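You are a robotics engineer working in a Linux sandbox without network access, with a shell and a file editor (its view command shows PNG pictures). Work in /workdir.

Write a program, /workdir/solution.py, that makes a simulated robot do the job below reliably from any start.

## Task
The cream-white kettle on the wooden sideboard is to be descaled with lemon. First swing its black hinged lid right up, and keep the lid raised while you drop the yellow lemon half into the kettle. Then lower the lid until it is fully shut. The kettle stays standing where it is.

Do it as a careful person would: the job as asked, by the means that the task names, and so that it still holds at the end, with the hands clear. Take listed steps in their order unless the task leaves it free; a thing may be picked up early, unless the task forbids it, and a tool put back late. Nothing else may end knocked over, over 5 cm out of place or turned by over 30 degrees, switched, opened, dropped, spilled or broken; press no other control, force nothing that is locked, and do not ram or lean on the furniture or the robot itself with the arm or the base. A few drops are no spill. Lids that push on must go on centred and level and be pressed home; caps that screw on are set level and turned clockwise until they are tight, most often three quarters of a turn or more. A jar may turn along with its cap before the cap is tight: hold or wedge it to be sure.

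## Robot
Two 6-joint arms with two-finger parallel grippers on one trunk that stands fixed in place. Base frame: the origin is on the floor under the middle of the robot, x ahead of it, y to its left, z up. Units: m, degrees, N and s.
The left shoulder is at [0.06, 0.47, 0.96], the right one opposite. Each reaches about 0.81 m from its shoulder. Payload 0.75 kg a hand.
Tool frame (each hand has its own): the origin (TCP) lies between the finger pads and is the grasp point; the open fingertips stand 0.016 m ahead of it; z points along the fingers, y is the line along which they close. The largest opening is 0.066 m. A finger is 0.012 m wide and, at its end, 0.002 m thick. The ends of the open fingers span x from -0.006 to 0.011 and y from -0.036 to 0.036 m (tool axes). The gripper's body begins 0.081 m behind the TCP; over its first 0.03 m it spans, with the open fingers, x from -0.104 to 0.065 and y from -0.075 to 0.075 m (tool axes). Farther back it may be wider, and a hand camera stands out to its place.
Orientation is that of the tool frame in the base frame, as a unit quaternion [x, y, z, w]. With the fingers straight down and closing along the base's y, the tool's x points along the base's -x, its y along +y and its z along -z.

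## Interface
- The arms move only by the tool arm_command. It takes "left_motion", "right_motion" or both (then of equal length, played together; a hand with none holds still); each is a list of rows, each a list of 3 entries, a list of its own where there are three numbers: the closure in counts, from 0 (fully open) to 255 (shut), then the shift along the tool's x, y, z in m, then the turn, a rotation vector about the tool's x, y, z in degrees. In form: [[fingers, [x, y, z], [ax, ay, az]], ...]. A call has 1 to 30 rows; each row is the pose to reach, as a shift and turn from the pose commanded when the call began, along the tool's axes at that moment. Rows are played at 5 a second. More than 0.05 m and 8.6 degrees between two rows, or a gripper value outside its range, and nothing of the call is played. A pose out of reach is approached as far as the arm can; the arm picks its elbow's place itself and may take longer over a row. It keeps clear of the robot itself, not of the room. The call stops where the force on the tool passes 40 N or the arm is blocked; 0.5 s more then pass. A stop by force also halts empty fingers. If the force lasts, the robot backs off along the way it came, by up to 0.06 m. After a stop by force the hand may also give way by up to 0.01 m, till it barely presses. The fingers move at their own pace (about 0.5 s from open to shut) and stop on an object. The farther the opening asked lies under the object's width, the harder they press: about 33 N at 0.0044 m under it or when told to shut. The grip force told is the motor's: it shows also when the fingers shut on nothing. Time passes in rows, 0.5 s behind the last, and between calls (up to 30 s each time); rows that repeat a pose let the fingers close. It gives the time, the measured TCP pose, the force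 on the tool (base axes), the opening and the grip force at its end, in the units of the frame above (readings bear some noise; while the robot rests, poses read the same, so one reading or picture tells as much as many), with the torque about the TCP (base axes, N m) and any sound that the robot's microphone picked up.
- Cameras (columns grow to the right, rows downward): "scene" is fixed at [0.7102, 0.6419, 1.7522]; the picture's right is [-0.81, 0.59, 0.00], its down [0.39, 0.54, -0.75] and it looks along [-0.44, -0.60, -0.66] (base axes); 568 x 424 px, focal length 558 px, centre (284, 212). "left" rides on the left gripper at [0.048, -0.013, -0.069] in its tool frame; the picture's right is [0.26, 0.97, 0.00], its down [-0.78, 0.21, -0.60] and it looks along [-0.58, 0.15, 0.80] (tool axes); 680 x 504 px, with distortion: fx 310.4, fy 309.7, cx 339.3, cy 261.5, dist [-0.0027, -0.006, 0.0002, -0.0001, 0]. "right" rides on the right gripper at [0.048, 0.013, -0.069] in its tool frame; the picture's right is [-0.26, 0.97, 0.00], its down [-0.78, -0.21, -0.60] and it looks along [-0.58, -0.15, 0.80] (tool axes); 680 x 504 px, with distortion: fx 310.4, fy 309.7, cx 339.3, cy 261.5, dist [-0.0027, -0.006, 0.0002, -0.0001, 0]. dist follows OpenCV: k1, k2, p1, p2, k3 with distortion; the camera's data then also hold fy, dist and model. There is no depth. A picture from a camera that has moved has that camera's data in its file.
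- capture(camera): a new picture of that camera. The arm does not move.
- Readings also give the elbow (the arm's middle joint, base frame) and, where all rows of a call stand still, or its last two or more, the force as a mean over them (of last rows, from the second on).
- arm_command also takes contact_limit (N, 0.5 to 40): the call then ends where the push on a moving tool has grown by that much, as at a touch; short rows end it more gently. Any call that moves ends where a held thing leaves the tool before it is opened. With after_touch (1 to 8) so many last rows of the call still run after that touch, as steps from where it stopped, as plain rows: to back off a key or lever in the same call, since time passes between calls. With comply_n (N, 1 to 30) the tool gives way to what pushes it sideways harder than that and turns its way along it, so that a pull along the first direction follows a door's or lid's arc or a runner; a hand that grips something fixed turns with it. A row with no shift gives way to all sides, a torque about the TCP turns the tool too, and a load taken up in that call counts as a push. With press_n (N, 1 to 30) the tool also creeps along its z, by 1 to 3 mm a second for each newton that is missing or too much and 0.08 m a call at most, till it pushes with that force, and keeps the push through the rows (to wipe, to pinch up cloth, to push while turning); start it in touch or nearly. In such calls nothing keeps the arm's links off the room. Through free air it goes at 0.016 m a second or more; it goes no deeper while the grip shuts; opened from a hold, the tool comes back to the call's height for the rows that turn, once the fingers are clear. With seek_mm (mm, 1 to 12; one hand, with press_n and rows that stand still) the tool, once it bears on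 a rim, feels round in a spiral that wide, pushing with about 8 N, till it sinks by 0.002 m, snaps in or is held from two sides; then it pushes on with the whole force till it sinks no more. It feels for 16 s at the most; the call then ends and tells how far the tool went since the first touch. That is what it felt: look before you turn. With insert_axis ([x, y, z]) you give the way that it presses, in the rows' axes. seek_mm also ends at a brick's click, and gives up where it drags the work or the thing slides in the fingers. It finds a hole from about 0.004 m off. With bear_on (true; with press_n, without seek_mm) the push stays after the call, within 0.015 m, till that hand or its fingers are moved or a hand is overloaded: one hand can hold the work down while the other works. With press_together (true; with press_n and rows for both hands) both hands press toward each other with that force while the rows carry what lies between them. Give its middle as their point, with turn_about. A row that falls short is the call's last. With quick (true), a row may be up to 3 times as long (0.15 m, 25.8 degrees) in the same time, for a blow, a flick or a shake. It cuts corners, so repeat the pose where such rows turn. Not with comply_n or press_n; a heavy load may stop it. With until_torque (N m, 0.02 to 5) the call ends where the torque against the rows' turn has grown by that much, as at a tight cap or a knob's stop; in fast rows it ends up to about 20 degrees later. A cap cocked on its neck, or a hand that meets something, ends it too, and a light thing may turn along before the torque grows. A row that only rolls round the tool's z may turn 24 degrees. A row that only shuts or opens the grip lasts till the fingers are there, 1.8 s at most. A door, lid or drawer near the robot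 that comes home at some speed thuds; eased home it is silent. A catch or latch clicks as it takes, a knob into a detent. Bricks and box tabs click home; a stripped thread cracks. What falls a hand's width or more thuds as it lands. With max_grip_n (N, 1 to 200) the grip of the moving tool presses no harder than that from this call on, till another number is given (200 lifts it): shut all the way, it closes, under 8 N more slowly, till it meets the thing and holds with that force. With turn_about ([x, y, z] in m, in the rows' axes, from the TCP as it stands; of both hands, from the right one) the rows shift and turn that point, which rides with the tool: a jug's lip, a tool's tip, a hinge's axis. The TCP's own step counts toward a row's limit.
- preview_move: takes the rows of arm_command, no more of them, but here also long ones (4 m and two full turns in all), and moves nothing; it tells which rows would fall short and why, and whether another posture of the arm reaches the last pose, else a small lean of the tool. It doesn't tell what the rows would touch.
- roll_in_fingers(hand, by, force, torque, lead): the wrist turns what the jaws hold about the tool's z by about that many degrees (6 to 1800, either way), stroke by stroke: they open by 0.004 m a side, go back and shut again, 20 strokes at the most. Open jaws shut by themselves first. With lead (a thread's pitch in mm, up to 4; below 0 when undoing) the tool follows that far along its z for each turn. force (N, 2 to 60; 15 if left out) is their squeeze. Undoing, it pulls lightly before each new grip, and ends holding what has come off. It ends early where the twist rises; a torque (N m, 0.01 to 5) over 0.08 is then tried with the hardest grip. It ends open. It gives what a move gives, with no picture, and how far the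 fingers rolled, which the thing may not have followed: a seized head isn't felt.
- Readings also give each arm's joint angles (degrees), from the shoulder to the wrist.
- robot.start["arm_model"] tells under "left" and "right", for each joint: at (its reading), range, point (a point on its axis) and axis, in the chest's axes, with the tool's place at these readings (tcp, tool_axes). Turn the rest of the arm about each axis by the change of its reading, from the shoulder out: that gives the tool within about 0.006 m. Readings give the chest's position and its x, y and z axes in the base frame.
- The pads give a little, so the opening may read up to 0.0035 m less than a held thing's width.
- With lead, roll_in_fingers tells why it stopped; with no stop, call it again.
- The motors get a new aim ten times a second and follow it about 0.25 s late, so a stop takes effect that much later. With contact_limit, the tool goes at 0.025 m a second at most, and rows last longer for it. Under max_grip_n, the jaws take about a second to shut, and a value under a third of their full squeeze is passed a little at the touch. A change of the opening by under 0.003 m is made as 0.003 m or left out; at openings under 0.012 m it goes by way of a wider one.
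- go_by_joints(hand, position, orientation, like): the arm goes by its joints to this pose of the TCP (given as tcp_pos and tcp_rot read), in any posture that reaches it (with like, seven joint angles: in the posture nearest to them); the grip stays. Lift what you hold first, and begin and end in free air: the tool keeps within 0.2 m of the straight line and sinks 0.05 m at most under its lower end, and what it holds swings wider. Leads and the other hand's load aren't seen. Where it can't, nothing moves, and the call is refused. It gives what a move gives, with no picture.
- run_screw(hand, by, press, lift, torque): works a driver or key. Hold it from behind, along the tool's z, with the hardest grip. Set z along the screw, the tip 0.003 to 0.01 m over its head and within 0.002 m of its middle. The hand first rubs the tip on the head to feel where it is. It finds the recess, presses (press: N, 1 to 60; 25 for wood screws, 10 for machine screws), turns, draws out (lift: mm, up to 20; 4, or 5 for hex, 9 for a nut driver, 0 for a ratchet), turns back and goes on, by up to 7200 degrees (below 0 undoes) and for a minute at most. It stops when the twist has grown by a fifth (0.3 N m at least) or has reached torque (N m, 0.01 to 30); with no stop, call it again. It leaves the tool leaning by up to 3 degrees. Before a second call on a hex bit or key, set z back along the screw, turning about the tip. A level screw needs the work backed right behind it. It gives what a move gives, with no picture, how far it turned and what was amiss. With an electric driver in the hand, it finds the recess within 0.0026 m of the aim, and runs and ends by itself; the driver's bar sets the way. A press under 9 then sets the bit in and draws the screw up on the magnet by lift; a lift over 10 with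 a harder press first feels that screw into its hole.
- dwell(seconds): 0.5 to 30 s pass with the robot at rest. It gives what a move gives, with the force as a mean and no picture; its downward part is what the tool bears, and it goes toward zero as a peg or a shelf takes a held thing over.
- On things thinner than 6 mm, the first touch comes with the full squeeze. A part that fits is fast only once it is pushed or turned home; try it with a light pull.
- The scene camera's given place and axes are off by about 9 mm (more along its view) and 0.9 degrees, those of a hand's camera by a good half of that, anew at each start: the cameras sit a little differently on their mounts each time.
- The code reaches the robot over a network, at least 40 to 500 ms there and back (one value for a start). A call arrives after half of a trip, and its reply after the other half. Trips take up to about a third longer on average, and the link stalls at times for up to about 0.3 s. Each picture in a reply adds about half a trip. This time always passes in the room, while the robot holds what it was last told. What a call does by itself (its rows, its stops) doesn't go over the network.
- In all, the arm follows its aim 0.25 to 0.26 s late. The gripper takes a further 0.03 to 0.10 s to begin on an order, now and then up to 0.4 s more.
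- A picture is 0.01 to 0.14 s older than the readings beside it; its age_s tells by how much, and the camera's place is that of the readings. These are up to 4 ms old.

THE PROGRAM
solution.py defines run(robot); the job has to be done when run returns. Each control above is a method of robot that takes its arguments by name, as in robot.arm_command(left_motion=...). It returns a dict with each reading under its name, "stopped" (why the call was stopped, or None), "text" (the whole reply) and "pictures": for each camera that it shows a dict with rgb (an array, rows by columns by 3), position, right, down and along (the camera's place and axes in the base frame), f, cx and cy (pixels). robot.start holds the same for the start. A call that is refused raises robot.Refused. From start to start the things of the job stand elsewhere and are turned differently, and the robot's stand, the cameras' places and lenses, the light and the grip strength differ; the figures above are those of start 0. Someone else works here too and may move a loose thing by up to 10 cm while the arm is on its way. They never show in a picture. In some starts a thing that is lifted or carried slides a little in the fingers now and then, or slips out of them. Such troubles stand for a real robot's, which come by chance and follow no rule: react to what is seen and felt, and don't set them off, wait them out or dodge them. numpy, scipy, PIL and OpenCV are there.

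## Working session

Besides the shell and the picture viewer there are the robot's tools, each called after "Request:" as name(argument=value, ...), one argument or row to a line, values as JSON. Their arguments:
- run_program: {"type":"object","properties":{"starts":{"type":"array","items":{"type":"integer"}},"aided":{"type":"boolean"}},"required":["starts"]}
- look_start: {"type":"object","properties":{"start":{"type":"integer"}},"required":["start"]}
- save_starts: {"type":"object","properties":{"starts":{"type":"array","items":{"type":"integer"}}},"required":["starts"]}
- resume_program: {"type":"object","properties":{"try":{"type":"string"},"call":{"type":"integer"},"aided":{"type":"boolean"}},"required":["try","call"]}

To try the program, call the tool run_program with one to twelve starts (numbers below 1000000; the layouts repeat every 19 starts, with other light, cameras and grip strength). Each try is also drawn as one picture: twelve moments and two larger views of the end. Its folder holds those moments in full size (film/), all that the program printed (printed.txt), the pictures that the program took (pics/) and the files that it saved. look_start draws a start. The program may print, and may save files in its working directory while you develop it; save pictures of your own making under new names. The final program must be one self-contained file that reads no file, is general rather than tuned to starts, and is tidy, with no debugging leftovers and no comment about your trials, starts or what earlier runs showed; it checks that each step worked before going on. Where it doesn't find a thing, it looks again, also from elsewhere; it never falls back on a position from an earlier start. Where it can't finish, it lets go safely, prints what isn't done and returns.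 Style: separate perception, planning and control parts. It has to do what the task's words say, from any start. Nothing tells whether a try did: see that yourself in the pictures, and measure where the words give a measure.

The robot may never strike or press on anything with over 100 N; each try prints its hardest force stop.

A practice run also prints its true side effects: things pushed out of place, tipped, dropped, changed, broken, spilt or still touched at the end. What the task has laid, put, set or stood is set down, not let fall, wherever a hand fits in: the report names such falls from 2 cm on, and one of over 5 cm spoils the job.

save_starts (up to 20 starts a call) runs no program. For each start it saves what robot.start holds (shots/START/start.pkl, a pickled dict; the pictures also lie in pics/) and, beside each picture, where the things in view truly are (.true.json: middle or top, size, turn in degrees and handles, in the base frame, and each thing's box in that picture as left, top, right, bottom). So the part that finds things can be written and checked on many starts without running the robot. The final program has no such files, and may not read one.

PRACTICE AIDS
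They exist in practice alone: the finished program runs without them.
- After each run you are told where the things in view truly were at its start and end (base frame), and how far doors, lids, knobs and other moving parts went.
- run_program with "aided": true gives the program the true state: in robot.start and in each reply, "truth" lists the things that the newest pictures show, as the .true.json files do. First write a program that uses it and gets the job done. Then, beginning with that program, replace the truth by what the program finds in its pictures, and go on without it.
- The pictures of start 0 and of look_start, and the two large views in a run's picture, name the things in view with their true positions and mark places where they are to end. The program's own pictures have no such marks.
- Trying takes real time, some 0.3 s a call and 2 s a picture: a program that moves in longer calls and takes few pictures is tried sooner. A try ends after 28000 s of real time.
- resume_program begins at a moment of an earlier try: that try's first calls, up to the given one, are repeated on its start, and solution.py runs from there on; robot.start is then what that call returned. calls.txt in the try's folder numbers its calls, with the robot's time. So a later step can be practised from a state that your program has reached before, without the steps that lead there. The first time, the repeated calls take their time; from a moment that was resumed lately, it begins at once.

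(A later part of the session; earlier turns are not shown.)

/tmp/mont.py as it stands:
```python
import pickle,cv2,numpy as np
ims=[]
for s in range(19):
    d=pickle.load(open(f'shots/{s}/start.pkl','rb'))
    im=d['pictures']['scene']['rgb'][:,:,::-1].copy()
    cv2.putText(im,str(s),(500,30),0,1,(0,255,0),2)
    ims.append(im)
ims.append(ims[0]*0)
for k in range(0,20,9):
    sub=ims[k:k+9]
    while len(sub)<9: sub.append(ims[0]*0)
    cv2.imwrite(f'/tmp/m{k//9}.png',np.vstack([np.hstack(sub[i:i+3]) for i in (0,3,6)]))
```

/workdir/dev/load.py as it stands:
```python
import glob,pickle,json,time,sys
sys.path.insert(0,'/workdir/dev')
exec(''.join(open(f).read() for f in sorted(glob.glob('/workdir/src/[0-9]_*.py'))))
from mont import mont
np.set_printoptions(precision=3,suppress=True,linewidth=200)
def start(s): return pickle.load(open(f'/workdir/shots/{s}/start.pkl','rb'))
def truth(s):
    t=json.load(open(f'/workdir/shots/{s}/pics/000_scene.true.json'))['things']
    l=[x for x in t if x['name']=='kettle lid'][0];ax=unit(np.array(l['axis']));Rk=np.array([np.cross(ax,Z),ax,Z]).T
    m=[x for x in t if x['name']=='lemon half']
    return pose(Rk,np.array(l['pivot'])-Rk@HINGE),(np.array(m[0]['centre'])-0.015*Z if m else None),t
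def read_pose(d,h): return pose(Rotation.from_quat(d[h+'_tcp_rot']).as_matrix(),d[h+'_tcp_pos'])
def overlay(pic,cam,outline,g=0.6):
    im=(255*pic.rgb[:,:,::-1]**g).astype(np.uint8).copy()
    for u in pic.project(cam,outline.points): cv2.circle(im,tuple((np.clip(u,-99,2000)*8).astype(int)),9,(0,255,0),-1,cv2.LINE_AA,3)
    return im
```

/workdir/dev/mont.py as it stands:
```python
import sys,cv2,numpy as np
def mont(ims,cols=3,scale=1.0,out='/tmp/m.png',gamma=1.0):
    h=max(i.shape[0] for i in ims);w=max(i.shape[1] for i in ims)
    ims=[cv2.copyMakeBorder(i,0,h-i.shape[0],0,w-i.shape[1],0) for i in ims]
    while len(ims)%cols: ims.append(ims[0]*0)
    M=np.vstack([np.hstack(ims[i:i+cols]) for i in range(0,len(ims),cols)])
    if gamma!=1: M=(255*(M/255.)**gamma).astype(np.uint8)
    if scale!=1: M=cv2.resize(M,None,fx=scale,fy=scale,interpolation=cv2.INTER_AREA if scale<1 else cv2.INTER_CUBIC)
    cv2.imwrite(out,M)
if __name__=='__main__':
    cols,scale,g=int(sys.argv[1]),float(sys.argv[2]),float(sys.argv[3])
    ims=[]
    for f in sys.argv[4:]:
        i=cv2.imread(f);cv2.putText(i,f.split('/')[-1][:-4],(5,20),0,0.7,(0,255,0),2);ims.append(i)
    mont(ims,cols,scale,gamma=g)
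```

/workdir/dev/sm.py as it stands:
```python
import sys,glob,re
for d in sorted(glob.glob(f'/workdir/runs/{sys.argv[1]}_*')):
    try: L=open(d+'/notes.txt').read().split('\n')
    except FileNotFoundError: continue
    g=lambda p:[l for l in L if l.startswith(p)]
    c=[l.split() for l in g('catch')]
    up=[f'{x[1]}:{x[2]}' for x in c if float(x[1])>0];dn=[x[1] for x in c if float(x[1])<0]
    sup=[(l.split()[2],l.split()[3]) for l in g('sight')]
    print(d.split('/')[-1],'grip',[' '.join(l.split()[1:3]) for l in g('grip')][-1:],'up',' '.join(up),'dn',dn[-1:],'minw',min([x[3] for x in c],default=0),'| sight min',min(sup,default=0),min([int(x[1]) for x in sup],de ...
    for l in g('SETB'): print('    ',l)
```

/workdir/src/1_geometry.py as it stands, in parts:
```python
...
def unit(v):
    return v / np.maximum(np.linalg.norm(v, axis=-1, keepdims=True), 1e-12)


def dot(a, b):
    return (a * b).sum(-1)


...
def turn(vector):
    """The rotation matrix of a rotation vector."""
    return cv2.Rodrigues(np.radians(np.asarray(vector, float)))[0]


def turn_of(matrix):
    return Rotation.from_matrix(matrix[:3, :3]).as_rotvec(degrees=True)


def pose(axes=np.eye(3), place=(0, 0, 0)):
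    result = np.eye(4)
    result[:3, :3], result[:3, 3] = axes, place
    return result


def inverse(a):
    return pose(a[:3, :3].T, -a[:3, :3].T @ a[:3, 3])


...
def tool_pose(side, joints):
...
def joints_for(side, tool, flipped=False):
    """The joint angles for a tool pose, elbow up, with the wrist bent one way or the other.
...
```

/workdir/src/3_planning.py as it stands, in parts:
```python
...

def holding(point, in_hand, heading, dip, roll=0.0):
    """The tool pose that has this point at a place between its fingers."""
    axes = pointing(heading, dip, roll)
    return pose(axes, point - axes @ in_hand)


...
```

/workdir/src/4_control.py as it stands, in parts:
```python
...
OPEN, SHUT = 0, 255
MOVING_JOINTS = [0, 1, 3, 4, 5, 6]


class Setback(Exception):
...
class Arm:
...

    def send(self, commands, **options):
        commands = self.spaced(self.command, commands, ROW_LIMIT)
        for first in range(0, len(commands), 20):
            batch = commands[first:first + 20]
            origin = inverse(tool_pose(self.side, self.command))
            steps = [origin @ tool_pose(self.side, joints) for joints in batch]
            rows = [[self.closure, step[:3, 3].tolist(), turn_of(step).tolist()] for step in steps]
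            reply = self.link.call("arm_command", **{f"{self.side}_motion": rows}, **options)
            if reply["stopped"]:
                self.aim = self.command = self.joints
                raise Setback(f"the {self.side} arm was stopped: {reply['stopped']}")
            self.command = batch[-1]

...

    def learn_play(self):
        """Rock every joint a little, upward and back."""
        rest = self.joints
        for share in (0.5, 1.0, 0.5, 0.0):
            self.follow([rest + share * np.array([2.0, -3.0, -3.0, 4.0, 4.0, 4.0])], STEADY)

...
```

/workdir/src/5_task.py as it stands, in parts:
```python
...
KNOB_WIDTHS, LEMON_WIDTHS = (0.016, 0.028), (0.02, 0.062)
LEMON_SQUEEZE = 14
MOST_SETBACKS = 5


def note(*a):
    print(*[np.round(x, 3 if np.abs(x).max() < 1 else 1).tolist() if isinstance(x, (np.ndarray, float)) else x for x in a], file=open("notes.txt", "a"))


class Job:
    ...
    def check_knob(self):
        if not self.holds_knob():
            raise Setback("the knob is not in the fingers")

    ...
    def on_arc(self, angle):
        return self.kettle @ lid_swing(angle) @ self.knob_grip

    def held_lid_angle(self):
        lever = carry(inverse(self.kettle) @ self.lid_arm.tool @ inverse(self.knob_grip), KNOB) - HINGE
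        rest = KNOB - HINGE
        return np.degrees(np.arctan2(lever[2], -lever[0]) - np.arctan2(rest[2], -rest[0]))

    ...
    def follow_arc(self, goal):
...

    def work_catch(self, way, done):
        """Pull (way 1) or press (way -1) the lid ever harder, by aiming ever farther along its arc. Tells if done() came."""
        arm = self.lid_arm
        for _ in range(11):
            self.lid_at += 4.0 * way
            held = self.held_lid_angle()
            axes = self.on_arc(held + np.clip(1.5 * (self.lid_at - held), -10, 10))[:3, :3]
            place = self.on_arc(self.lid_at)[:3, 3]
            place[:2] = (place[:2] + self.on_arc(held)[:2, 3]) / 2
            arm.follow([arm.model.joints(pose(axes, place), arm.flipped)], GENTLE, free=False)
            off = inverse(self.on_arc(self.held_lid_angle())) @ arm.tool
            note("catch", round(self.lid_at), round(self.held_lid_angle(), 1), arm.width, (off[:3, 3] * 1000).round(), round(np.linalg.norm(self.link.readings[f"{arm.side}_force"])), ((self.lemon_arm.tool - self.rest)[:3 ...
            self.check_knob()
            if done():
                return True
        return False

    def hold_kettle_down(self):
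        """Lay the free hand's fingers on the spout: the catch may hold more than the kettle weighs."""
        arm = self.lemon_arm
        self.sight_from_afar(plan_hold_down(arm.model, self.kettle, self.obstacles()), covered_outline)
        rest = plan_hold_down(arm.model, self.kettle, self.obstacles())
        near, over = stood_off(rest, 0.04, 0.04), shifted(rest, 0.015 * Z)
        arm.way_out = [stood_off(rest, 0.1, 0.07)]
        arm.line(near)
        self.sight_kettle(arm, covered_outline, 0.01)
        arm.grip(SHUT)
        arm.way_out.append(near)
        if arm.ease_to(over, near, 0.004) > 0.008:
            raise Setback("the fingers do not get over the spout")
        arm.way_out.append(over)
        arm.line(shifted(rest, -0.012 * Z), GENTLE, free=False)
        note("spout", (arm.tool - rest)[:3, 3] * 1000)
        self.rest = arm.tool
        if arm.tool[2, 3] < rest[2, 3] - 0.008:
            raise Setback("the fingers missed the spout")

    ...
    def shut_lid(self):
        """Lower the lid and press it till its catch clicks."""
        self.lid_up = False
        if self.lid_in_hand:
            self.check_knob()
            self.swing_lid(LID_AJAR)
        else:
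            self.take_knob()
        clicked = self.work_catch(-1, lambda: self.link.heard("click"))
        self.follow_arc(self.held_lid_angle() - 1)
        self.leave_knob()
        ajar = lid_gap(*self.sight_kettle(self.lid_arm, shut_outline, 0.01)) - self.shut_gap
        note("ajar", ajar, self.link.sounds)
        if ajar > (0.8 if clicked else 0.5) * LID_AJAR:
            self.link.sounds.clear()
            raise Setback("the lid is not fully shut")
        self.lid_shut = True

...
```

Request:
run_program(
  starts=[2,5,6,11,19],
)

```text
start 2: the program ran to its end; ended at 221 s after 110 calls; force stops 0; side effects: none; picture: runs/018_start2/film.png
truly, at the start (base frame, m): kettle lid middle [0.481, -0.073, 1.099], turned to -0.0 degrees (shut 0.0, open 82.0); lemon half middle [0.429, 0.116, 0.915], turned -45.0 degrees; kettle middle [0.482, -0.101, 0.998], turned -87.0 degrees; tea cup middle [0.45, 0.4, 0.944], turned 0.0 degrees; brass token middle [0.43, -0.41, 0.905], turned -160.0 degrees; brass token middle [0.43, -0.37, 0.905], turned 73.0 degrees; token tray middle [0.43, -0.37, 0.906], turned 0.0 degrees; toy capsule middle [0.612, -0.477, 1.182], turned 7.0 degrees; toy capsule middle [0.612, -0.54, 1.182], turned 0.0 degrees; capsule knob middle [0.56, -0.61, 1.02], turned to -0.0 degrees (shut 0.0, open 360.0); tea cup middle [0.45, 0.28, 0.944], turned 5.0 degrees; toy capsule middle [0.613, -0.601, 1.182], turned -1.0 degrees; tea cup middle [0.56, 0.33, 0.944], turned 0.0 degrees; toy capsule middle [0.672, -0.476, 1.182], turned -1.0 degrees; toy capsule middle [0.67, -0.54, 1.182], turned -4.0 degrees; green tea bottle cap middle [0.69, 0.37, 1.111], turned -90.0 degrees
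truly, at the end (base frame, m): kettle lid middle [0.481, -0.074, 1.099], turned to -0.0 degrees (shut 0.0, open 82.0); kettle middle [0.482, -0.102, 0.998], turned -87.0 degrees; tea cup middle [0.45, 0.28, 0.944], turned 5.0 degrees; tea cup middle [0.45, 0.4, 0.944], turned 0.0 degrees; toy capsule middle [0.612, -0.477, 1.182], turned 7.0 degrees; toy capsule middle [0.612, -0.54, 1.182], turned 0.0 degrees
truly, parts that move: kettle lid turns from 0 (shut) to 82 (open) degrees: -0 at the start, -0 to 81.8 on the way, -0 at the end; capsule knob turns from 0 (shut) to 360 (open) degrees: -0 at the start, -0 to -0 on the way, -0 at the end; kettle switch turns from 0 (shut) to 14 (open) degrees: -0 at the start, -0 to -0 on the way, 0 at the end; guest stick drawer slides from 0 (shut) to 320 (open) mm: 0 at the start, 0 to 0 on the way, 0 at the end; candle drawer slides from 0 (shut) to 320 (open) mm: 0 at the start, 0 to 0 on the way, 0 at the end

start 5: the program ran to its end; ended at 283 s after 156 calls; force stops 1, the hardest at 40 N; side effects: none; picture: runs/018_start5/film.png
truly, at the start (base frame, m): kettle lid middle [0.436, 0.006, 1.099], turned to -0.0 degrees (shut 0.0, open 82.0); lemon half middle [0.39, 0.203, 0.915], turned 133.0 degrees; kettle middle [0.434, -0.022, 0.998], turned -94.0 degrees; tea cup middle [0.4, 0.521, 0.944], turned 0.0 degrees; tea cup middle [0.4, 0.401, 0.944], turned 5.0 degrees; capsule knob middle [0.51, -0.51, 1.02], turned to -0.0 degrees (shut 0.0, open 360.0); toy capsule middle [0.562, -0.44, 1.182], turned 0.0 degrees; toy capsule middle [0.563, -0.501, 1.182], turned -1.0 degrees; toy capsule middle [0.562, -0.377, 1.182], turned 7.0 degrees; toy capsule middle [0.562, -0.564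, 1.182], turned 2.0 degrees; tea cup middle [0.51, 0.451, 0.944], turned 0.0 degrees; brass token middle [0.38, -0.31, 0.905], turned -160.0 degrees; toy capsule middle [0.62, -0.5, 1.182], turned -3.0 degrees; toy capsule middle [0.62, -0.44, 1.182], turned -4.0 degrees; brass token middle [0.38, -0.27, 0.905], turned 73.0 degrees; token tray middle [0.38, -0.27, 0.906], turned 0.0 degrees
truly, at the end (base frame, m): kettle lid middle [0.445, 0.008, 1.099], turned to -0.0 degrees (shut 0.0, open 82.0); kettle middle [0.441, -0.02, 0.998], turned -97.0 degrees; ramen ticket key middle [0.436, -0.805, 1.37], slid to -0.0 (shut 0.0, open 0.004); tea cup middle [0.4, 0.401, 0.944], turned 5.0 degrees; toy capsule middle [0.563, -0.501, 1.182], turned -1.0 degrees; edamame ticket key middle [0.436, -0.805, 1.27], slid to -0.0 (shut 0.0, open 0.004); toy capsule middle [0.562, -0.44, 1.182], turned 0.0 degrees; toy capsule middle [0.562, -0.564, 1.182], turned 2.0 degrees; toy capsule middle [0.562, -0.377, 1.182], turned 7.0 degrees; tea cup middle [0.4, 0.521, 0.944], turned 0.0 degrees; toy capsule middle [0.62, -0.5, 1.182], turned -3.0 degrees; toy capsule middle [0.62, -0.44, 1.182], turned -4.0 degrees; toy capsule middle [0.621, -0.563, 1.182], turned 3.0 degrees; toy capsule middle [0.622, -0.376, 1.182], turned -1.0 degrees
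truly, parts that move: kettle lid turns from 0 (shut) to 82 (open) degrees: -0 at the start, -0 to 82 on the way, -0 at the end; capsule knob turns from 0 (shut) to 360 (open) degrees: -0 at the start, -0 to -0 on the way, -0 at the end; kettle switch turns from 0 (shut) to 14 (open) degrees: -0 at the start, -0 to -0 on the way, 0 at the end; candle drawer slides from 0 (shut) to 320 (open) mm: 0 at the start, 0 to 0 on the way, 0 at the end; guest stick drawer slides from 0 (shut) to 320 (open) mm: 0 at the start, 0 to 0 on the way, 0 at the end; ramen ticket key slides from 0 (shut) to 4 (open) mm: -0 at the start, -0 to -0 on the way, -0 at the end; edamame ticket key slides from 0 (shut) to 4 (open) mm: -0 at the start, -0 to -0 on the way, -0 at the end
Setback: the right arm was stopped: stopped in row 2 (right hand): the force on the tool passed its limit at 40 N (the readings are from after the stop); the commanded pose is now the measured one.

start 6: the program ran to its end; ended at 340 s after 162 calls; force stops 2, the hardest at 40 N; side effects: none; picture: runs/018_start6/film.png
truly, at the start (base frame, m): kettle lid middle [0.457, 0.004, 1.099], turned to -0.0 degrees (shut 0.0, open 82.0); lemon half middle [0.436, 0.308, 0.915], turned -28.0 degrees; kettle middle [0.456, -0.024, 0.998], turned -92.0 degrees; tea cup middle [0.4, 0.432, 0.944], turned 5.0 degrees; capsule knob middle [0.51, -0.46, 1.02], turned to -0.0 degrees (shut 0.0, open 360.0); tea cup middle [0.4, 0.552, 0.944], turned 0.0 degrees; toy capsule middle [0.563, -0.451, 1.182], turned -1.0 degrees; toy capsule middle [0.562, -0.514, 1.182], turned 2.0 degrees; toy capsule middle [0.562, -0.39, 1.182], turned 0.0 degrees; toy capsule middle [0.562, -0.327, 1.182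], turned 7.0 degrees; tea cup middle [0.51, 0.482, 0.944], turned 0.0 degrees; beer ticket key middle [0.436, -0.755, 1.17], slid to -0.0 (shut 0.0, open 0.004); toy capsule middle [0.62, -0.45, 1.182], turned -3.0 degrees; toy capsule middle [0.62, -0.39, 1.182], turned -4.0 degrees; brass token middle [0.38, -0.26, 0.905], turned -160.0 degrees; green tea bottle cap middle [0.64, 0.52, 1.111], turned -90.0 degrees
truly, at the end (base frame, m): kettle lid middle [0.457, -0.004, 1.102], turned to 2.9 degrees (shut 0.0, open 82.0); lemon half middle [0.436, 0.308, 0.915], turned -28.0 degrees; kettle middle [0.454, -0.032, 0.998], turned -94.0 degrees; ramen ticket key middle [0.436, -0.755, 1.37], slid to -0.0 (shut 0.0, open 0.004); edamame ticket key middle [0.436, -0.755, 1.27], slid to -0.0 (shut 0.0, open 0.004); gyoza ticket key middle [0.436, -0.885, 1.37], slid to -0.0 (shut 0.0, open 0.004); toy capsule middle [0.562, -0.514, 1.182], turned 2.0 degrees; toy capsule middle [0.563, -0.451, 1.182], turned -1.0 degrees; miso ticket key middle [0.436, -0.885, 1.27], slid to -0.0 (shut 0.0, open 0.004); toy capsule middle [0.562, -0.39, 1.182], turned 0.0 degrees; toy capsule middle [0.621, -0.513, 1.182], turned 3.0 degrees; toy capsule middle [0.62, -0.45, 1.182], turned -3.0 degrees
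truly, parts that move: kettle lid turns from 0 (shut) to 82 (open) degrees: -0 at the start, -0 to 2.9 on the way, 2.9 at the end; capsule knob turns from 0 (shut) to 360 (open) degrees: -0 at the start, -0 to -0 on the way, -0 at the end; beer ticket key slides from 0 (shut) to 4 (open) mm: -0 at the start, -0 to -0 on the way, -0 at the end; kettle switch turns from 0 (shut) to 14 (open) degrees: -0 at the start, -0 to -0 on the way, 0 at the end; guest stick drawer slides from 0 (shut) to 320 (open) mm: 0 at the start, 0 to 0 on the way, 0 at the end; ramen ticket key slides from 0 (shut) to 4 (open) mm: -0 at the start, -0 to -0 on the way, -0 at the end; edamame ticket key slides from 0 (shut) to 4 (open) mm: -0 at the start, -0 to -0 on the way, -0 at the end; gyoza ticket key slides from 0 (shut) to 4 (open) mm: -0 at the start, -0 to -0 on the way, -0 at the end
Setback: the right arm was stopped: stopped in row 2 (right hand): the force on the tool passed its limit at 40 N (the readings are from after the stop); the commanded pose is now the measured one.
Setback: the fingers do not get down to the knob.
Setback: the right arm was stopped: stopped in row 2 (right hand): the force on the tool passed its limit at 40 N (the readings are from after the stop); the commanded pose is now the measured one.
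Setback: the right camera does not show the kettle as expected.
Setback: the right camera does not show the kettle as expected.
Not done: the lemon is not in the kettle.
Not done: the lid is not fully shut.

start 11: the program ran to its end; ended at 197 s after 103 calls; force stops 0; side effects: none; picture: runs/018_start11/film.png
truly, at the start (base frame, m): kettle lid middle [0.499, -0.004, 1.099], turned to -0.0 degrees (shut 0.0, open 82.0); lemon half middle [0.439, 0.195, 0.915], turned -6.0 degrees; kettle middle [0.503, -0.032, 0.998], turned -81.0 degrees; tea cup middle [0.5, 0.401, 0.944], turned 0.0 degrees; brass token middle [0.48, -0.46, 0.905], turned -160.0 degrees; brass token middle [0.48, -0.42, 0.905], turned 73.0 degrees; token tray middle [0.48, -0.42, 0.906], turned 0.0 degrees; brass token middle [0.48, -0.38, 0.905], turned -92.0 degrees; tea cup middle [0.5, 0.281, 0.944], turned 5.0 degrees; toy capsule middle [0.662, -0.527, 1.182], turned 7.0 degrees; toy capsule middle [0.662, -0.59, 1.182], turned 0.0 degrees; capsule knob middle [0.61, -0.66, 1.02], turned to -0.0 degrees (shut 0.0, open 360.0); toy capsule middle [0.663, -0.651, 1.182], turned -1.0 degrees; tea cup middle [0.61, 0.331, 0.944], turned 0.0 degrees; toy capsule middle [0.722, -0.526, 1.182], turned -1.0 degrees; toy capsule middle [0.662, -0.714, 1.182], turned 2.0 degrees
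truly, at the end (base frame, m): kettle lid middle [0.5, -0.007, 1.099], turned to -0.0 degrees (shut 0.0, open 82.0); kettle middle [0.504, -0.035, 0.998], turned -80.0 degrees; tea cup middle [0.5, 0.281, 0.944], turned 5.0 degrees
truly, parts that move: kettle lid turns from 0 (shut) to 82 (open) degrees: -0 at the start, -0 to 79.5 on the way, -0 at the end; capsule knob turns from 0 (shut) to 360 (open) degrees: -0 at the start, -0 to -0 on the way, -0 at the end; kettle switch turns from 0 (shut) to 14 (open) degrees: -0 at the start, -0 to -0 on the way, 0 at the end; candle drawer slides from 0 (shut) to 320 (open) mm: 0 at the start, 0 to 0 on the way, 0 at the end; guest stick drawer slides from 0 (shut) to 320 (open) mm: 0 at the start, 0 to 0 on the way, 0 at the end

start 19: the program ran to its end; ended at 206 s after 106 calls; force stops 0; side effects: none; picture: runs/018_start19/film.png
truly, at the start (base frame, m): kettle lid middle [0.483, -0.011, 1.099], turned to -0.0 degrees (shut 0.0, open 82.0); lemon half middle [0.433, 0.156, 0.915], turned -135.0 degrees; kettle middle [0.511, -0.012, 0.998], turned 0.0 degrees; tea cup middle [0.45, 0.488, 0.944], turned 0.0 degrees; tea cup middle [0.45, 0.368, 0.944], turned 5.0 degrees; capsule knob middle [0.56, -0.46, 1.02], turned to -0.0 degrees (shut 0.0, open 360.0); toy capsule middle [0.613, -0.451, 1.182], turned -1.0 degrees; toy capsule middle [0.612, -0.514, 1.182], turned 2.0 degrees; toy capsule middle [0.612, -0.39, 1.182], turned 0.0 degrees; beer ticket key middle [0.486, -0.755, 1.17], slid to -0.0 (shut 0.0, open 0.004); toy capsule middle [0.612, -0.327, 1.182], turned 7.0 degrees; tea cup middle [0.56, 0.418, 0.944], turned 0.0 degrees; brass token middle [0.43,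 -0.26, 0.905], turned -160.0 degrees; edamame ticket key middle [0.486, -0.755, 1.27], slid to -0.0 (shut 0.0, open 0.004); toy capsule middle [0.67, -0.45, 1.182], turned -3.0 degrees; toy capsule middle [0.671, -0.513, 1.182], turned 3.0 degrees
truly, at the end (base frame, m): kettle lid middle [0.482, -0.012, 1.099], turned to -0.0 degrees (shut 0.0, open 82.0); kettle middle [0.51, -0.012, 0.998], turned 0.0 degrees; tea cup middle [0.45, 0.368, 0.944], turned 5.0 degrees; tea cup middle [0.45, 0.488, 0.944], turned 0.0 degrees
truly, parts that move: kettle lid turns from 0 (shut) to 82 (open) degrees: -0 at the start, -0 to 82 on the way, -0 at the end; capsule knob turns from 0 (shut) to 360 (open) degrees: -0 at the start, -0 to -0 on the way, -0 at the end; beer ticket key slides from 0 (shut) to 4 (open) mm: -0 at the start, -0 to -0 on the way, -0 at the end; edamame ticket key slides from 0 (shut) to 4 (open) mm: -0 at the start, -0 to -0 on the way, -0 at the end; candle drawer slides from 0 (shut) to 320 (open) mm: 0 at the start, 0 to 0 on the way, 0 at the end; kettle switch turns from 0 (shut) to 14 (open) degrees: -0 at the start, -0 to -0 on the way, 0 at the end; guest stick drawer slides from 0 (shut) to 320 (open) mm: 0 at the start, 0 to 0 on the way, 0 at the end
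```

```bash
cd /workdir && python3 dev/sm.py 018; cat runs/018_start6/notes.txt; cat dev/jc.py dev/kp.py
```

```text
018_start11 grip ['90.0 12.0'] up 4:-0.2 8:0.2 12:0.4 16:0.2 20:1.1 24:0.8 28:10.1 32:20.3 dn ['-13'] minw 0.021 | sight min ('0.64', '39') 39 | spout ['-1.2]'] ease 8 | top [['82.0', '80.5']] lem ['0.054', '0.054'] ["dropped ['thud']"] ["ajar -0.75 ['thud', 'click']"]
018_start19 grip ['108.0 6.0'] up 4:4.0 8:7.5 12:11.9 dn ['-17'] minw 0.023 | sight min ('0.58', '36') 32 | spout ['0.2]'] ease 9 | top [['82.0', '83.9']] lem ['0.053', '0.053'] ["dropped ['thud']"] ["ajar 0.25 ['thud', 'click']"]
018_start2 grip ['90.0 12.0'] up 4:-2.0 8:-1.5 12:-1.9 16:-2.0 20:-0.6 24:2.3 28:5.8 32:9.4 36:13.6 dn ['-9'] minw 0.02 | sight min ('0.62', '39') 39 | spout ['-1.9]'] ease 11 | top [['82.0', '78.6']] lem ['0.053', '0.053'] ["dropped ['thud']"] ["ajar -0.25 ['thud', 'click']"]
018_start5 grip ['104.0 12.0'] up 4:-0.7 8:-0.2 12:-0.1 16:0.2 20:0.2 24:-0.1 28:0.5 32:0.2 4:5.6 8:9.1 12:12.3 dn ['-29'] minw 0.021 | sight min ('0.66', '74') 36 | spout ['-2.3]', '-3.5]'] ease 13 | top [['82.0', '82.4']] lem ['0.053', '0.053'] ["dropped ['thud']"] ["ajar 0.5 ['thud', 'click']"]
     SETBACK the right arm was stopped: stopped in row 2 (right hand): the force on
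018_start6 grip ['96.0 12.0'] up 4:1.4 8:1.8 12:1.7 16:1.6 20:2.4 4:-0.0 8:-0.9 12:-0.6 16:-0.5 20:0.0 24:0.3 dn [] minw 0.022 | sight min ('0.49', '89') 43 | spout ['0.3]', '0.6]'] ease 15 | top [] lem [] [] []
     SETBACK the right arm was stopped: stopped in row 2 (right hand): the force on
     SETBACK the fingers do not get down to the knob
     SETBACK the right arm was stopped: stopped in row 2 (right hand): the force on
     SETBACK the right camera does not show the kettle as expected
     SETBACK the right camera does not show the kettle as expected
kettle [0.453, -0.01] -92.6 0.786
lemons [0.432, 0.289, 0.884, 0.893]
sight right 0.72 112 [6.4, -26.9, -9.2] 4.8
grip 98.0 12.0 False [0.0, 1.0, 0.1, 0.0, 0.0, 0.5] 1.2
sight right 0.63 61 [1.2, -2.1, -1.3] 0.525
sight right 0.74 46 [0.5, 1.1, -1.8] 1.9
ease [-1.1, 2.2, -1.4] 0.297
ease [1.6, -1.3, 0.9] 0.27
ease [-0.9, 0.4, -3.0] 0.449
ease [1.0, 1.4, 0.0] 0.347
knob 0.023 [1.1, 0.8, 0.7]
sight left 0.88 82 [-2.6, -18.6, 2.4] 2.6
sight left 0.84 71 [1.8, 0.3, 1.4] 0.931
ease [1.9, -1.2, 4.6] 0.789
ease [-0.343, 0.442, -0.353] 0.294
spout [0.462, -0.671, 0.3]
catch 4 1.4 0.022 [1.0, -1.0, 2.0] 26 [-0.0, 0.0, 1.0]
catch 8 1.8 0.022 [0.0, -1.0, 1.0] 28 [0.0, 0.0, 1.0]
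catch 12 1.7 0.022 [0.0, -0.0, 1.0] 18 [0.0, 0.0, 1.0]
catch 16 1.6 0.022 [0.0, -0.0, 1.0] 25 [-0.0, 0.0, 1.0]
catch 20 2.4 0.022 [0.0, -0.0, 1.0] 29 [-0.0, -0.0, 1.0]
SETBACK the right arm was stopped: stopped in row 2 (right hand): the force on
lid 4.9 7.5 0.019 [-1.2, 2.8, -1.6] [-0.7, -0.7, -2.0] 27
kettle [0.45, -0.016] -91.5 0.56
kettle [0.447, -0.013] -92.7 0.868
lemons [0.431, 0.29, 0.885, 0.805]
sight right 0.79 83 [1.8, 5.7, -0.8] 0.699
grip 96.0 12.0 False [0.1, 1.2, 0.1, 0.1, 0.2, 0.3] 1.2
sight right 0.63 66 [1.1, -1.9, 0.4] 0.636
sight right 0.79 54 [-0.756, 0.333, 0.181] 0.524
ease [-0.4, -0.5, 4.5] 0.593
ease [-1.2, 0.8, 0.3] 0.412
ease [3.6, -0.6, -4.9] 0.661
ease [-1.5, -1.4, -4.3] 1.2
SETBACK the fingers do not get down to the knob
kettle [0.447, -0.015] -92.9 0.873
lemons [0.428, 0.285, 0.892, 0.856]
sight right 0.79 78 [0.6, -0.3, -1.5] 0.309
grip 96.0 12.0 False [0.087, 0.989, 0.623, 0.235, 0.19, 0.0] 1.2
sight right 0.68 72 [0.9, -1.2, 1.4] 0.948
sight right 0.68 43 [-1.8, 0.6, -0.8] 1.3
ease [-0.3, 0.6, 1.3] 0.116
ease [1.0, 0.6, -2.9] 0.228
ease [-1.9, -0.8, 1.3] 0.62
ease [0.5, 1.4, -0.6] 0.266
knob 0.022 [0.794, 0.866, 0.353]
sight left 0.9 90 [10.9, 5.3, -0.9] 2.3
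sight left 0.86 68 [-4.2, -0.7, 2.3] 1.1
ease [-1.2, 0.6, -0.2] 0.226
spout [-1.3, -2.3, 0.6]
catch 4 -0.0 0.022 [0.0, -0.0, 1.0] 32 [-0.0, 0.0, -0.0]
catch 8 -0.9 0.022 [0.0, -0.0, 1.0] 33 [-1.0, -1.0, -1.0]
catch 12 -0.6 0.022 [0.0, -0.0, 0.0] 16 [-1.0, -1.0, -1.0]
catch 16 -0.5 0.022 [-0.0, 0.0, 1.0] 17 [-1.0, -1.0, 1.0]
catch 20 0.0 0.022 [-0.0, 1.0, 0.0] 17 [-2.0, -1.0, 1.0]
catch 24 0.3 0.022 [-0.0, 1.0, -0.0] 19 [-1.0, -1.0, 1.0]
SETBACK the right arm was stopped: stopped in row 2 (right hand): the force on
lid 4.9 3.4 0.021 [-0.6, 2.8, 1.1] [0.2, -0.3, 3.3] 20
kettle [0.453, -0.018] 84.4 0.63
lemons [0.431, 0.288, 0.887, 0.839]
sight right 0.49 89 [6.0, -25.5, -10.4] 4.3
SETBACK the right camera does not show the kettle as expected
kettle [0.455, -0.015] 84.6 0.68
lemons [0.43, 0.287, 0.886, 0.893]
sight right 0.54 92 [3.7, -21.1, -10.0] 3.4
SETBACK the right camera does not show the kettle as expected
from load import *
run=sys.argv[1];log=pickle.load(open(glob.glob(f'/workdir/runs/{run}*/log.pkl')[0],'rb'))
a,b=int(sys.argv[2]),int(sys.argv[3])
cmd={h:read_pose(log[0][2],h) for h in ('left','right')}
for i,(n,kw,r) in enumerate(log):
    if n=='go_by_joints': cmd[kw['hand']]=pose(Rotation.from_quat(kw['orientation']).as_matrix(),kw['position'])
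    if n!='arm_command': continue
    h='left' if 'left_motion' in kw else 'right'
    row=kw[h+'_motion'][-1];cmd[h]=cmd[h]@pose(turn(row[2]),row[1])
    if r['stopped']: cmd[h]=read_pose(r,h)
    if a<=i<=b:
        j=np.array(r[h+'_joint angles'])[MOVING_JOINTS];c=joints_for(h,cmd[h],j[4]<0)
        print(i,h[0],j,'c-j',(c-j).round(1),'F',r[h+'_force'],[l for l in r['text'].split('\n') if 'short' in l or 'clear' in l or 'limit' in l])
from load import *
def jac(side,j):
    T=tool_pose(side,j);J=[]
    for k in range(6):
        d=np.zeros(6);d[k]=0.01;T2=tool_pose(side,j+d)
        J.append(np.r_[T2[:3,3]-T[:3,3],np.radians(T[:3,:3]@turn_of(inverse(T)@T2))]/np.radians(0.01))
    return np.array(J).T
for f in sorted(glob.glob('/workdir/runs/01[57]_*/log.pkl')):
    log=pickle.load(open(f,'rb'));D=[];Tq=[];G=[]
    cmd={h:read_pose(log[0][2],h) for h in ('left','right')}
    for i,(n,kw,r) in enumerate(log):
        if n=='go_by_joints': cmd[kw['hand']]=pose(Rotation.from_quat(kw['orientation']).as_matrix(),kw['position'])
        if n!='arm_command': continue
        h='left' if 'left_motion' in kw else 'right'
        row=kw[h+'_motion'][-1];cmd[h]=cmd[h]@pose(turn(row[2]),row[1])
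        if r['stopped']:
            if h=='right': break
            cmd[h]=read_pose(r,h);continue
        j=np.array(r[h+'_joint angles'])[MOVING_JOINTS]
        if h!='right' or j[2]<45 or abs(j[4])<25: continue
        c=joints_for(h,cmd[h],j[4]<0);J=jac(h,j)
        D.append(c-j);Tq.append(-J.T@np.r_[r[h+'_force'],r[h+'_ft_torque']]);G.append(J[2])
    D,Tq,G=map(np.array,(D,Tq,G));out=[]
    for k in range(6):
        A=np.c_[D[:,k],np.ones(len(D))];x=np.linalg.lstsq(A,Tq[:,k],rcond=None)[0]
        out.append('%.2f(r%.2f f%.2f)'%(x[0],np.corrcoef(D[:,k],Tq[:,k])[0,1],np.median(np.abs(Tq[:,k]-np.mean(Tq[:,k])))))
    print(f.split('/')[-2],len(D),*out)
```

```bash
cd /workdir && cat runs/018_start6/calls.txt | sed -n 20,50p | cut -c1-150; python3 dev/jc.py 018_start6 28 45; ls runs/018_start6/pics | tail -12
```

```text
20 40.5 s arm_command
21 42.7 s arm_command
22 47.5 s arm_command
23 48.9 s arm_command
24 49.1 s capture
25 51.7 s arm_command
26 53.3 s arm_command
27 54.9 s arm_command
28 56.4 s arm_command
29 58.2 s arm_command
30 58.6 s capture
31 61.5 s arm_command
32 64.4 s arm_command
33 67.5 s arm_command
34 70.4 s arm_command
35 72.6 s arm_command
36 74.2 s arm_command
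37 75.8 s arm_command
38 77.0 s arm_command
39 78.2 s arm_command
40 79.3 s arm_command
41 80.6 s arm_command
42 82.0 s arm_command
43 83.8 s arm_command
44 86.0 s arm_command
45 88.1 s arm_command
46 91.9 s arm_command
47 95.5 s arm_command
48 97.5 s arm_command
49 99.6 s arm_command
50 101.8 s arm_command
28 l [18.2  9.1 82.3 68.5 70.1 96.8] c-j [-0.2  0.   0.9  0.5 -0.5 -0.5] F [3.1, -1.1, 7.2] []
29 l [23.1 12.4 83.2 70.5 63.4 91.4] c-j [ 0.1  0.2  0.4  0.8 -0.2 -0.2] F [4.2, -0.3, 7.4] []
31 l [23.1 12.5 83.4 70.7 63.3 91.2] c-j [ 0.1  0.1  0.2  0.6 -0.1  0. ] F [-2.2, 1.8, 4.0] []
32 l [28.2 16.5 81.5 71.9 57.2 89.9] c-j [ 0.   0.2 -0.4  0.5  0.1 -0.1] F [-9.5, 7.0, -1.0] []
33 l [23.8 12.3 83.8 70.  63.3 90.9] c-j [-0.4 -1.9  0.2  0.4  0.5  0.4] F [17.9, -8.9, 3.3] []
34 l [28.1 16.5 82.  71.4 57.8 90.2] c-j [ 0.1  0.1 -0.3  0.8 -0.2 -0.3] F [-12.5, 8.4, -4.7] []
35 l [28.  17.1 85.1 75.9 56.6 84.3] c-j [ 0.2  0.5  1.1 -0.4 -0.6 -0.1] F [8.2, -1.0, 14.6] []
36 r [ 68.4  31.5  62.8 -83.3  59.3 -86.9] c-j [ 0.1 -3.1  0.6 -0.  -0.4  1. ] F [8.2, 24.5, 1.8] []
37 r [ 68.3  30.6  64.6 -84.4  58.  -80.8] c-j [-0.  -3.2  0.3 -0.2 -0.4  1.2] F [9.9, 26.3, 0.4] []
38 r [ 68.2  30.5  64.7 -84.2  57.8 -80.8] c-j [ 0.1 -3.6 -0.2 -0.1 -0.2  0.4] F [6.5, 15.1, -6.5] []
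39 r [ 68.2  30.4  64.7 -83.8  57.7 -81. ] c-j [-0.1 -3.8 -0.5 -0.1 -0.1 -0.2] F [10.3, 21.3, -7.0] []
40 r [ 68.2  30.3  64.7 -83.8  57.7 -81. ] c-j [-0.1 -4.1 -0.7  0.3  0.1 -1. ] F [12.7, 25.1, -7.8] []
41 r [ 68.2  30.3  64.7 -83.7  57.6 -81. ] c-j [-0.   0.  -0.1  0.1 -0.  -0.1] F [-0.3, -1.4, -0.9] ['stopped in row 2 (right hand): the force on the tool passed its limit at 40 N (the readings are from after the stop); the commanded pose is now the measured one']
42 l [28.  15.6 81.4 72.3 58.7 89.9] c-j [ 0.2 -0.8  0.4 -0.7 -0.3 -0. ] F [-2.4, -0.3, -8.5] []
43 l [23.1 11.9 83.  71.2 63.  90.8] c-j [ 0.3 -0.6  1.1 -1.4 -0.4  0.5] F [18.6, -9.4, 3.0] []
44 l [15.5  6.9 85.2 69.6 71.2 92.4] c-j [ 0.3 -0.4  0.5 -1.6 -0.   0.6] F [17.9, -5.8, 4.7] []
45 l [15.5  6.7 85.2 69.5 71.3 92.4] c-j [ 0.3 -0.2  0.5 -1.5 -0.1  0.6] F [14.4, -5.6, 2.9] []
165_scene.json
165_scene.png
166_scene.json
166_scene.png
180_right.json
180_right.png
184_scene.json
184_scene.png
185_scene.json
185_scene.png
192_right.json
192_right.png
```

```bash
cd /workdir && cat dev/load.py; cat > dev/ct.py <<'E'
from load import *
def jac(side,j):
    T=tool_pose(side,j);J=[]
    for k in range(6):
        d=np.zeros(6);d[k]=0.01;T2=tool_pose(side,j+d)
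        J.append(np.r_[T2[:3,3]-T[:3,3],np.radians(T[:3,:3]@turn_of(inverse(T)@T2))]/np.radians(0.01))
    return np.array(J).T
np.set_printoptions(precision=1,suppress=True,linewidth=200,floatmode='fixed')
def rows(f):
    log=pickle.load(open(f,'rb'))
    cmd={h:read_pose(log[0][2],h) for h in ('left','right')}
    for i,(n,kw,r) in enumerate(log):
        if n=='go_by_joints': cmd[kw['hand']]=pose(Rotation.from_quat(kw['orientation']).as_matrix(),kw['position'])
        if n!='arm_command': continue
        h='left' if 'left_motion' in kw else 'right'
        row=kw[h+'_motion'][-1];cmd[h]=cmd[h]@pose(turn(row[2]),row[1])
        if r['stopped']: cmd[h]=read_pose(r,h)
        j=np.array(r[h+'_joint angles'])[MOVING_JOINTS]
        c=joints_for(h,cmd[h],j[4]<0);J=jac(h,j)
        yield i,h,j,c-j,-J.T@np.r_[r[h+'_force'],r[h+'_ft_torque']],r
if __name__=='__main__':
    a,b=int(sys.argv[2]),int(sys.argv[3])
    for i,h,j,d,t,r in rows(glob.glob(f'/workdir/runs/{sys.argv[1]}/log.pkl')[0]):
        if a<=i<=b and h=='right': print(i,j,'d',d,'tau',t,'F',np.array(r[h+'_force']),r[h+'_grip_width'],'STOP' if r['stopped'] else '')
E
python3 dev/ct.py 018_start6 10 41;python3 dev/ct.py 018_start5 10 45
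```

```text
import glob,pickle,json,time,sys
sys.path.insert(0,'/workdir/dev')
exec(''.join(open(f).read() for f in sorted(glob.glob('/workdir/src/[0-9]_*.py'))))
from mont import mont
np.set_printoptions(precision=3,suppress=True,linewidth=200)
def start(s): return pickle.load(open(f'/workdir/shots/{s}/start.pkl','rb'))
def truth(s):
    t=json.load(open(f'/workdir/shots/{s}/pics/000_scene.true.json'))['things']
    l=[x for x in t if x['name']=='kettle lid'][0];ax=unit(np.array(l['axis']));Rk=np.array([np.cross(ax,Z),ax,Z]).T
    m=[x for x in t if x['name']=='lemon half']
    return pose(Rk,np.array(l['pivot'])-Rk@HINGE),(np.array(m[0]['centre'])-0.015*Z if m else None),t
def read_pose(d,h): return pose(Rotation.from_quat(d[h+'_tcp_rot']).as_matrix(),d[h+'_tcp_pos'])
def overlay(pic,cam,outline,g=0.6):
    im=(255*pic.rgb[:,:,::-1]**g).astype(np.uint8).copy()
    for u in pic.project(cam,outline.points): cv2.circle(im,tuple((np.clip(u,-99,2000)*8).astype(int)),9,(0,255,0),-1,cv2.LINE_AA,3)
    return im
10 [  66.0   23.2   68.1  -77.3   46.8 -100.9] d [-0.2 -0.1 -0.5  0.4  0.2 -0.1] tau [ 3.3  1.6 -3.0 -0.7 -3.1 -0.0] F [ -7.9 -20.1  -5.1] 0.0661 
12 [ 67.6  29.5  62.5 -79.6  57.3 -95.5] d [ 0.2  0.2 -0.8  0.2  0.1  0.3] tau [ 4.7  1.5 -2.8 -1.0 -3.8 -0.1] F [ -6.7 -21.7  -4.6] 0.0661 
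14 [ 68.8  32.2  61.6 -81.9  60.4 -92.9] d [ 0.0 -0.2 -0.4 -0.2  0.1  0.7] tau [ 4.2  1.7 -2.7 -1.0 -3.7 -0.1] F [ -7.4 -22.0  -3.9] 0.0661 
15 [ 68.4  30.2  62.0 -81.8  58.1 -95.6] d [-0.3 -2.8  0.3  0.5 -0.5 -0.1] tau [-5.0 -3.2  2.0  0.5  4.2 -0.0] F [ 7.7 24.4  2.8] 0.0661 
16 [ 68.4  31.6  62.5 -82.6  59.9 -92.3] d [ 0.2  0.1 -0.6  0.1  0.5  0.5] tau [ 3.4  1.7 -1.9 -0.6 -2.9  0.0] F [ -5.8 -17.5  -2.4] 0.0661 
17 [ 68.3  30.3  62.1 -81.2  57.9 -95.9] d [-0.2 -2.9 -0.2  0.1 -0.3  0.2] tau [-1.0 -5.1 -3.2 -1.2 -0.0  0.1] F [-1.2  2.0 -7.9] 0.0661 
18 [ 68.8  32.2  62.0 -82.3  60.8 -92.5] d [ 0.1 -0.3 -0.1 -0.0 -0.0  0.4] tau [ 3.6  1.3 -1.9 -0.8 -2.8 -0.1] F [ -4.4 -16.3  -2.7] 0.0661 
19 [ 68.4  30.1  61.9 -81.6  57.8 -95.5] d [-0.3 -2.7  0.0  0.5 -0.2 -0.2] tau [-5.4 -3.4  2.2  0.5  4.5 -0.1] F [ 8.1 25.9  3.0] 0.0661 
20 [ 68.6  32.2  61.7 -82.6  60.2 -92.3] d [ 0.1 -0.6 -0.2  0.3  0.1  0.2] tau [ 4.7  1.8 -2.5 -1.0 -3.8 -0.0] F [ -6.5 -21.8  -3.5] 0.0661 
21 [ 68.6  32.2  61.6 -82.6  60.4 -92.2] d [ 0.1 -0.6 -0.1  0.3 -0.1  0.1] tau [ 2.6  2.7 -0.5 -0.1 -2.2 -0.0] F [ -4.4 -13.6   0.3] 0.0226 
36 [ 68.4  31.5  62.8 -83.3  59.3 -86.9] d [ 0.1 -3.1  0.6 -0.0 -0.4  1.0] tau [-4.8 -3.6  1.8  0.5  4.1  0.1] F [ 8.2 24.5  1.8] 0.0223 
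37 [ 68.3  30.6  64.6 -84.4  58.0 -80.8] d [-0.0 -3.2  0.3 -0.2 -0.4  1.2] tau [-4.5 -4.9  1.4  0.4  4.3  0.1] F [ 9.9 26.3  0.4] 0.022 
38 [ 68.2  30.5  64.7 -84.2  57.8 -80.8] d [ 0.1 -3.6 -0.2 -0.1 -0.2  0.4] tau [-2.0 -6.9 -1.8 -0.6  2.3  0.1] F [ 6.5 15.1 -6.5] 0.0217 
39 [ 68.2  30.4  64.7 -83.8  57.7 -81.0] d [-0.1 -3.8 -0.5 -0.1 -0.1 -0.2] tau [-2.8 -8.4 -1.6 -0.9  3.7  0.0] F [10.3 21.3 -7.0] 0.0217 
40 [ 68.2  30.3  64.7 -83.8  57.7 -81.0] d [-0.1 -4.1 -0.7  0.3  0.1 -1.0] tau [-2.7 -9.6 -1.6 -0.7  4.0  0.0] F [12.7 25.1 -7.8] 0.0217 
41 [ 68.2  30.3  64.7 -83.7  57.6 -81.0] d [-0.0  0.0 -0.1  0.1 -0.0 -0.1] tau [ 0.5 -0.3 -0.5 -0.2 -0.4 -0.0] F [-0.3 -1.4 -0.9] 0.0217 STOP
10 [ 67.2  22.2  69.4 -75.8  51.0 -99.2] d [-0.2 -0.1 -0.7  0.3  0.1  0.1] tau [ 2.7  0.6 -3.4 -1.1 -2.9 -0.1] F [ -7.6 -18.2  -5.9] 0.066 
12 [ 68.9  28.9  64.4 -78.3  60.7 -94.8] d [ 0.1 -0.1 -0.9  0.2  0.2 -0.3] tau [ 3.7  0.9 -2.4 -0.9 -2.9 -0.0] F [ -4.3 -16.4  -3.6] 0.066 
14 [ 69.4  31.6  63.6 -80.5  64.1 -92.6] d [ 0.1 -0.4 -0.6  0.4 -0.0  0.0] tau [ 4.2  1.3 -2.9 -1.1 -3.8  0.0] F [ -7.0 -21.4  -3.8] 0.066 
15 [ 68.9  29.7  64.3 -79.0  60.7 -95.7] d [-0.2 -2.7  0.4  0.5 -0.4  0.1] tau [-4.6 -3.1  2.2  0.7  4.0  0.0] F [ 7.4 23.1  1.8] 0.066 
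16 [ 69.5  31.1  63.7 -79.8  63.7 -92.8] d [ 0.1 -0.2 -0.5 -0.1  0.2  0.6] tau [ 3.4  1.1 -2.7 -1.1 -3.4 -0.0] F [ -7.1 -19.3  -3.7] 0.066 
17 [ 68.9  29.4  64.5 -78.9  60.5 -95.6] d [-0.2 -2.4  0.2  0.4 -0.2 -0.0] tau [-4.3 -3.4  2.2  0.7  4.2  0.1] F [ 8.7 23.8  1.8] 0.066 
18 [ 69.4  31.2  64.0 -80.7  63.9 -91.7] d [ 0.1 -0.2 -0.6  0.3  0.2  0.0] tau [ 1.8  1.8 -0.7 -0.3 -1.7 -0.0] F [ -3.8 -10.6  -0.2] 0.066 
19 [ 68.9  29.7  64.4 -79.0  60.6 -95.4] d [-0.2 -2.7  0.3  0.5 -0.3 -0.2] tau [-3.6 -3.1  1.4  0.5  3.3  0.1] F [ 6.6 19.2  0.6] 0.066 
20 [ 69.4  31.4  64.0 -80.2  64.0 -92.3] d [ 0.2 -0.3 -0.7  0.1  0.1  0.1] tau [ 4.3  1.3 -3.0 -1.2 -3.8 -0.1] F [ -6.9 -21.4  -4.0] 0.066 
21 [ 69.5  31.4  63.9 -80.3  64.3 -92.0] d [ 0.1 -0.3 -0.6  0.2 -0.2 -0.2] tau [ 4.2  3.8 -1.3 -0.5 -3.6 -0.2] F [ -6.7 -21.7   0.0] 0.0224 
34 [ 69.1  30.6  65.7 -81.7  62.3 -86.0] d [-0.0 -2.6  0.5 -0.2 -0.9  1.5] tau [-3.8 -2.0  1.1  0.3  2.3  0.2] F [ 2.4 14.6  1.1] 0.0224 
35 [ 69.0  30.1  66.6 -82.2  61.6 -83.4] d [-0.1 -2.8  0.1 -0.2 -0.7  1.6] tau [-5.5 -3.5  0.8  0.3  3.2  0.5] F [ 2.7 19.6  0.4] 0.0224 
36 [ 69.0  29.9  66.6 -81.6  61.3 -83.4] d [-0.1 -3.0 -1.3 -0.0 -0.4  0.7] tau [-0.7 -6.5 -4.5 -1.7 -0.5  0.3] F [ -2.5   0.1 -10.7] 0.0224 
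37 [ 68.9  29.8  66.4 -80.9  61.2 -83.8] d [-0.1 -3.3 -1.3 -0.4 -0.3  0.5] tau [-0.1 -8.3 -6.6 -2.6 -1.2  0.1] F [ -4.7  -5.1 -15.6] 0.0224 
38 [ 68.9  29.8  66.3 -80.7  61.2 -83.8] d [-0.1 -3.7 -1.3 -0.4 -0.3  0.2] tau [ 0.6 -9.1 -7.1 -2.8 -0.7  0.2] F [ -2.5  -5.7 -17.0] 0.0224 
39 [ 68.9  29.8  66.2 -80.3  61.3 -84.0] d [-0.2 -4.1 -1.3 -0.5 -0.4 -0.1] tau [ 0.4 -9.9 -7.5 -3.0 -0.6  0.1] F [ -2.4  -4.9 -18.3] 0.0224 
40 [ 69.0  29.7  66.1 -80.0  61.5 -84.1] d [-0.3 -4.4 -1.4 -0.5  0.5 -1.0] tau [ -2.9 -11.2  -5.0  -2.3   2.7  -0.0] F [  4.4  12.7 -15.6] 0.0224 
41 [ 69.0  29.7  66.1 -79.9  61.4 -84.2] d [-0.4 -5.0  0.1 -0.6 -0.6  0.2] tau [-6.7 -9.8 -0.5 -0.5  5.6  0.1] F [10.0 32.6 -7.1] 0.0224 
42 [ 68.9  29.4  66.5 -79.8  61.0 -84.2] d [-0.0  0.0  0.1 -0.0 -0.1  0.0] tau [ 0.7 -0.4 -0.8 -0.3 -0.5  0.0] F [-0.7 -3.1 -1.5] 0.0224 STOP
```

```bash
cd /workdir && python3 - <<'E'
p='src/5_task.py'
s=open(p).read()
old=s[s.index("    def work_catch(self, way, done):"):s.index("    def hold_kettle_down(self):")]
new='''    def work_catch(self, way, done):
        """Pull (way 1) or press (way -1) the lid ever harder, and turn it that way. Tells if done() came."""
        arm = self.lid_arm
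        for force in CATCH_FORCES:
            arm.push(force * unit(way * Z + 0.2 * self.kettle[:3, 0]), way * min(0.2 * force, 1.2) * self.kettle[:3, 1])
            off = inverse(self.on_arc(self.held_lid_angle())) @ arm.tool
            note("catch", way * force, round(self.held_lid_angle(), 1), arm.width, (off[:3, 3] * 1000).round(), turn_of(off).round(), np.array(self.link.readings[f"{arm.side}_force"]).round(), ((self.lemon_arm.tool - self.rest)[:3, 3] * 1000).round() if way > 0 else "")
            self.check_knob()
            if done():
                break
        arm.relax()
        self.lid_at = self.held_lid_angle()
        note("relaxed", self.lid_at)
        return force < CATCH_FORCES[-1] or done()

'''
s=s.replace(old,new)
s=s.replace("LEMON_SQUEEZE = 14\n","LEMON_SQUEEZE = 14\nCATCH_FORCES = range(2, 31, 2)\n")
s=s.replace("        self.follow_arc(self.held_lid_angle() - 1)\n","")
open(p,'w').write(s)
p='src/4_control.py'
s=open(p).read()
s=s.replace("MOVING_JOINTS = [0, 1, 3, 4, 5, 6]\n","MOVING_JOINTS = [0, 1, 3, 4, 5, 6]\nSTIFFNESS = np.array([3.0, 4.6, 4.0, 2.0, 1.5, 0.18])  # N m for each degree that a joint is off its aim.\n")
s=s.replace('''    def learn_play(self):''','''    def push(self, force, couple):
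        """Load what the hand holds: each joint is aimed beyond its place, past its friction, for its share."""
        torques = joint_torques(self.model, self.aim, force, couple)
        self.way = np.sign(torques)
        self.send([self.aim - self.sag + self.way * self.play + torques / STIFFNESS] * 2)

    def relax(self):
        """Stay where the hand has got to, without load."""
        self.aim = self.joints
        self.push(np.zeros(3), np.zeros(3))

    def learn_play(self):''')
s=s.replace("**options)\n\n\n    def release","**options)\n\n    def release")
open(p,'w').write(s)
p='src/3_planning.py'
s=open(p).read()
s=s.replace('''def holding(point''','''def joint_torques(model, joints, force, couple):
    """The torques with which the joints exert a force at the TCP and a couple."""
    tool = model.tool(joints)
    return np.array([dot(force, (near - tool)[:3, 3]) + dot(couple, np.radians(turn_of(near @ inverse(tool))))
                     for near in map(model.tool, joints + np.degrees(1e-4) * np.eye(6))]) / 1e-4


def holding(point''')
open(p,'w').write(s)
E
sh build.sh dev; python3 dev/mont.py 2>/dev/null; cat dev/mont.py
```

```text
1528 solution.py
import sys,cv2,numpy as np
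def mont(ims,cols=3,scale=1.0,out='/tmp/m.png',gamma=1.0):
    h=max(i.shape[0] for i in ims);w=max(i.shape[1] for i in ims)
    ims=[cv2.copyMakeBorder(i,0,h-i.shape[0],0,w-i.shape[1],0) for i in ims]
    while len(ims)%cols: ims.append(ims[0]*0)
    M=np.vstack([np.hstack(ims[i:i+cols]) for i in range(0,len(ims),cols)])
    if gamma!=1: M=(255*(M/255.)**gamma).astype(np.uint8)
    if scale!=1: M=cv2.resize(M,None,fx=scale,fy=scale,interpolation=cv2.INTER_AREA if scale<1 else cv2.INTER_CUBIC)
    cv2.imwrite(out,M)
if __name__=='__main__':
    cols,scale,g=int(sys.argv[1]),float(sys.argv[2]),float(sys.argv[3])
    ims=[]
    for f in sys.argv[4:]:
        i=cv2.imread(f);cv2.putText(i,f.split('/')[-1][:-4],(5,20),0,0.7,(0,255,0),2);ims.append(i)
    mont(ims,cols,scale,gamma=g)
```

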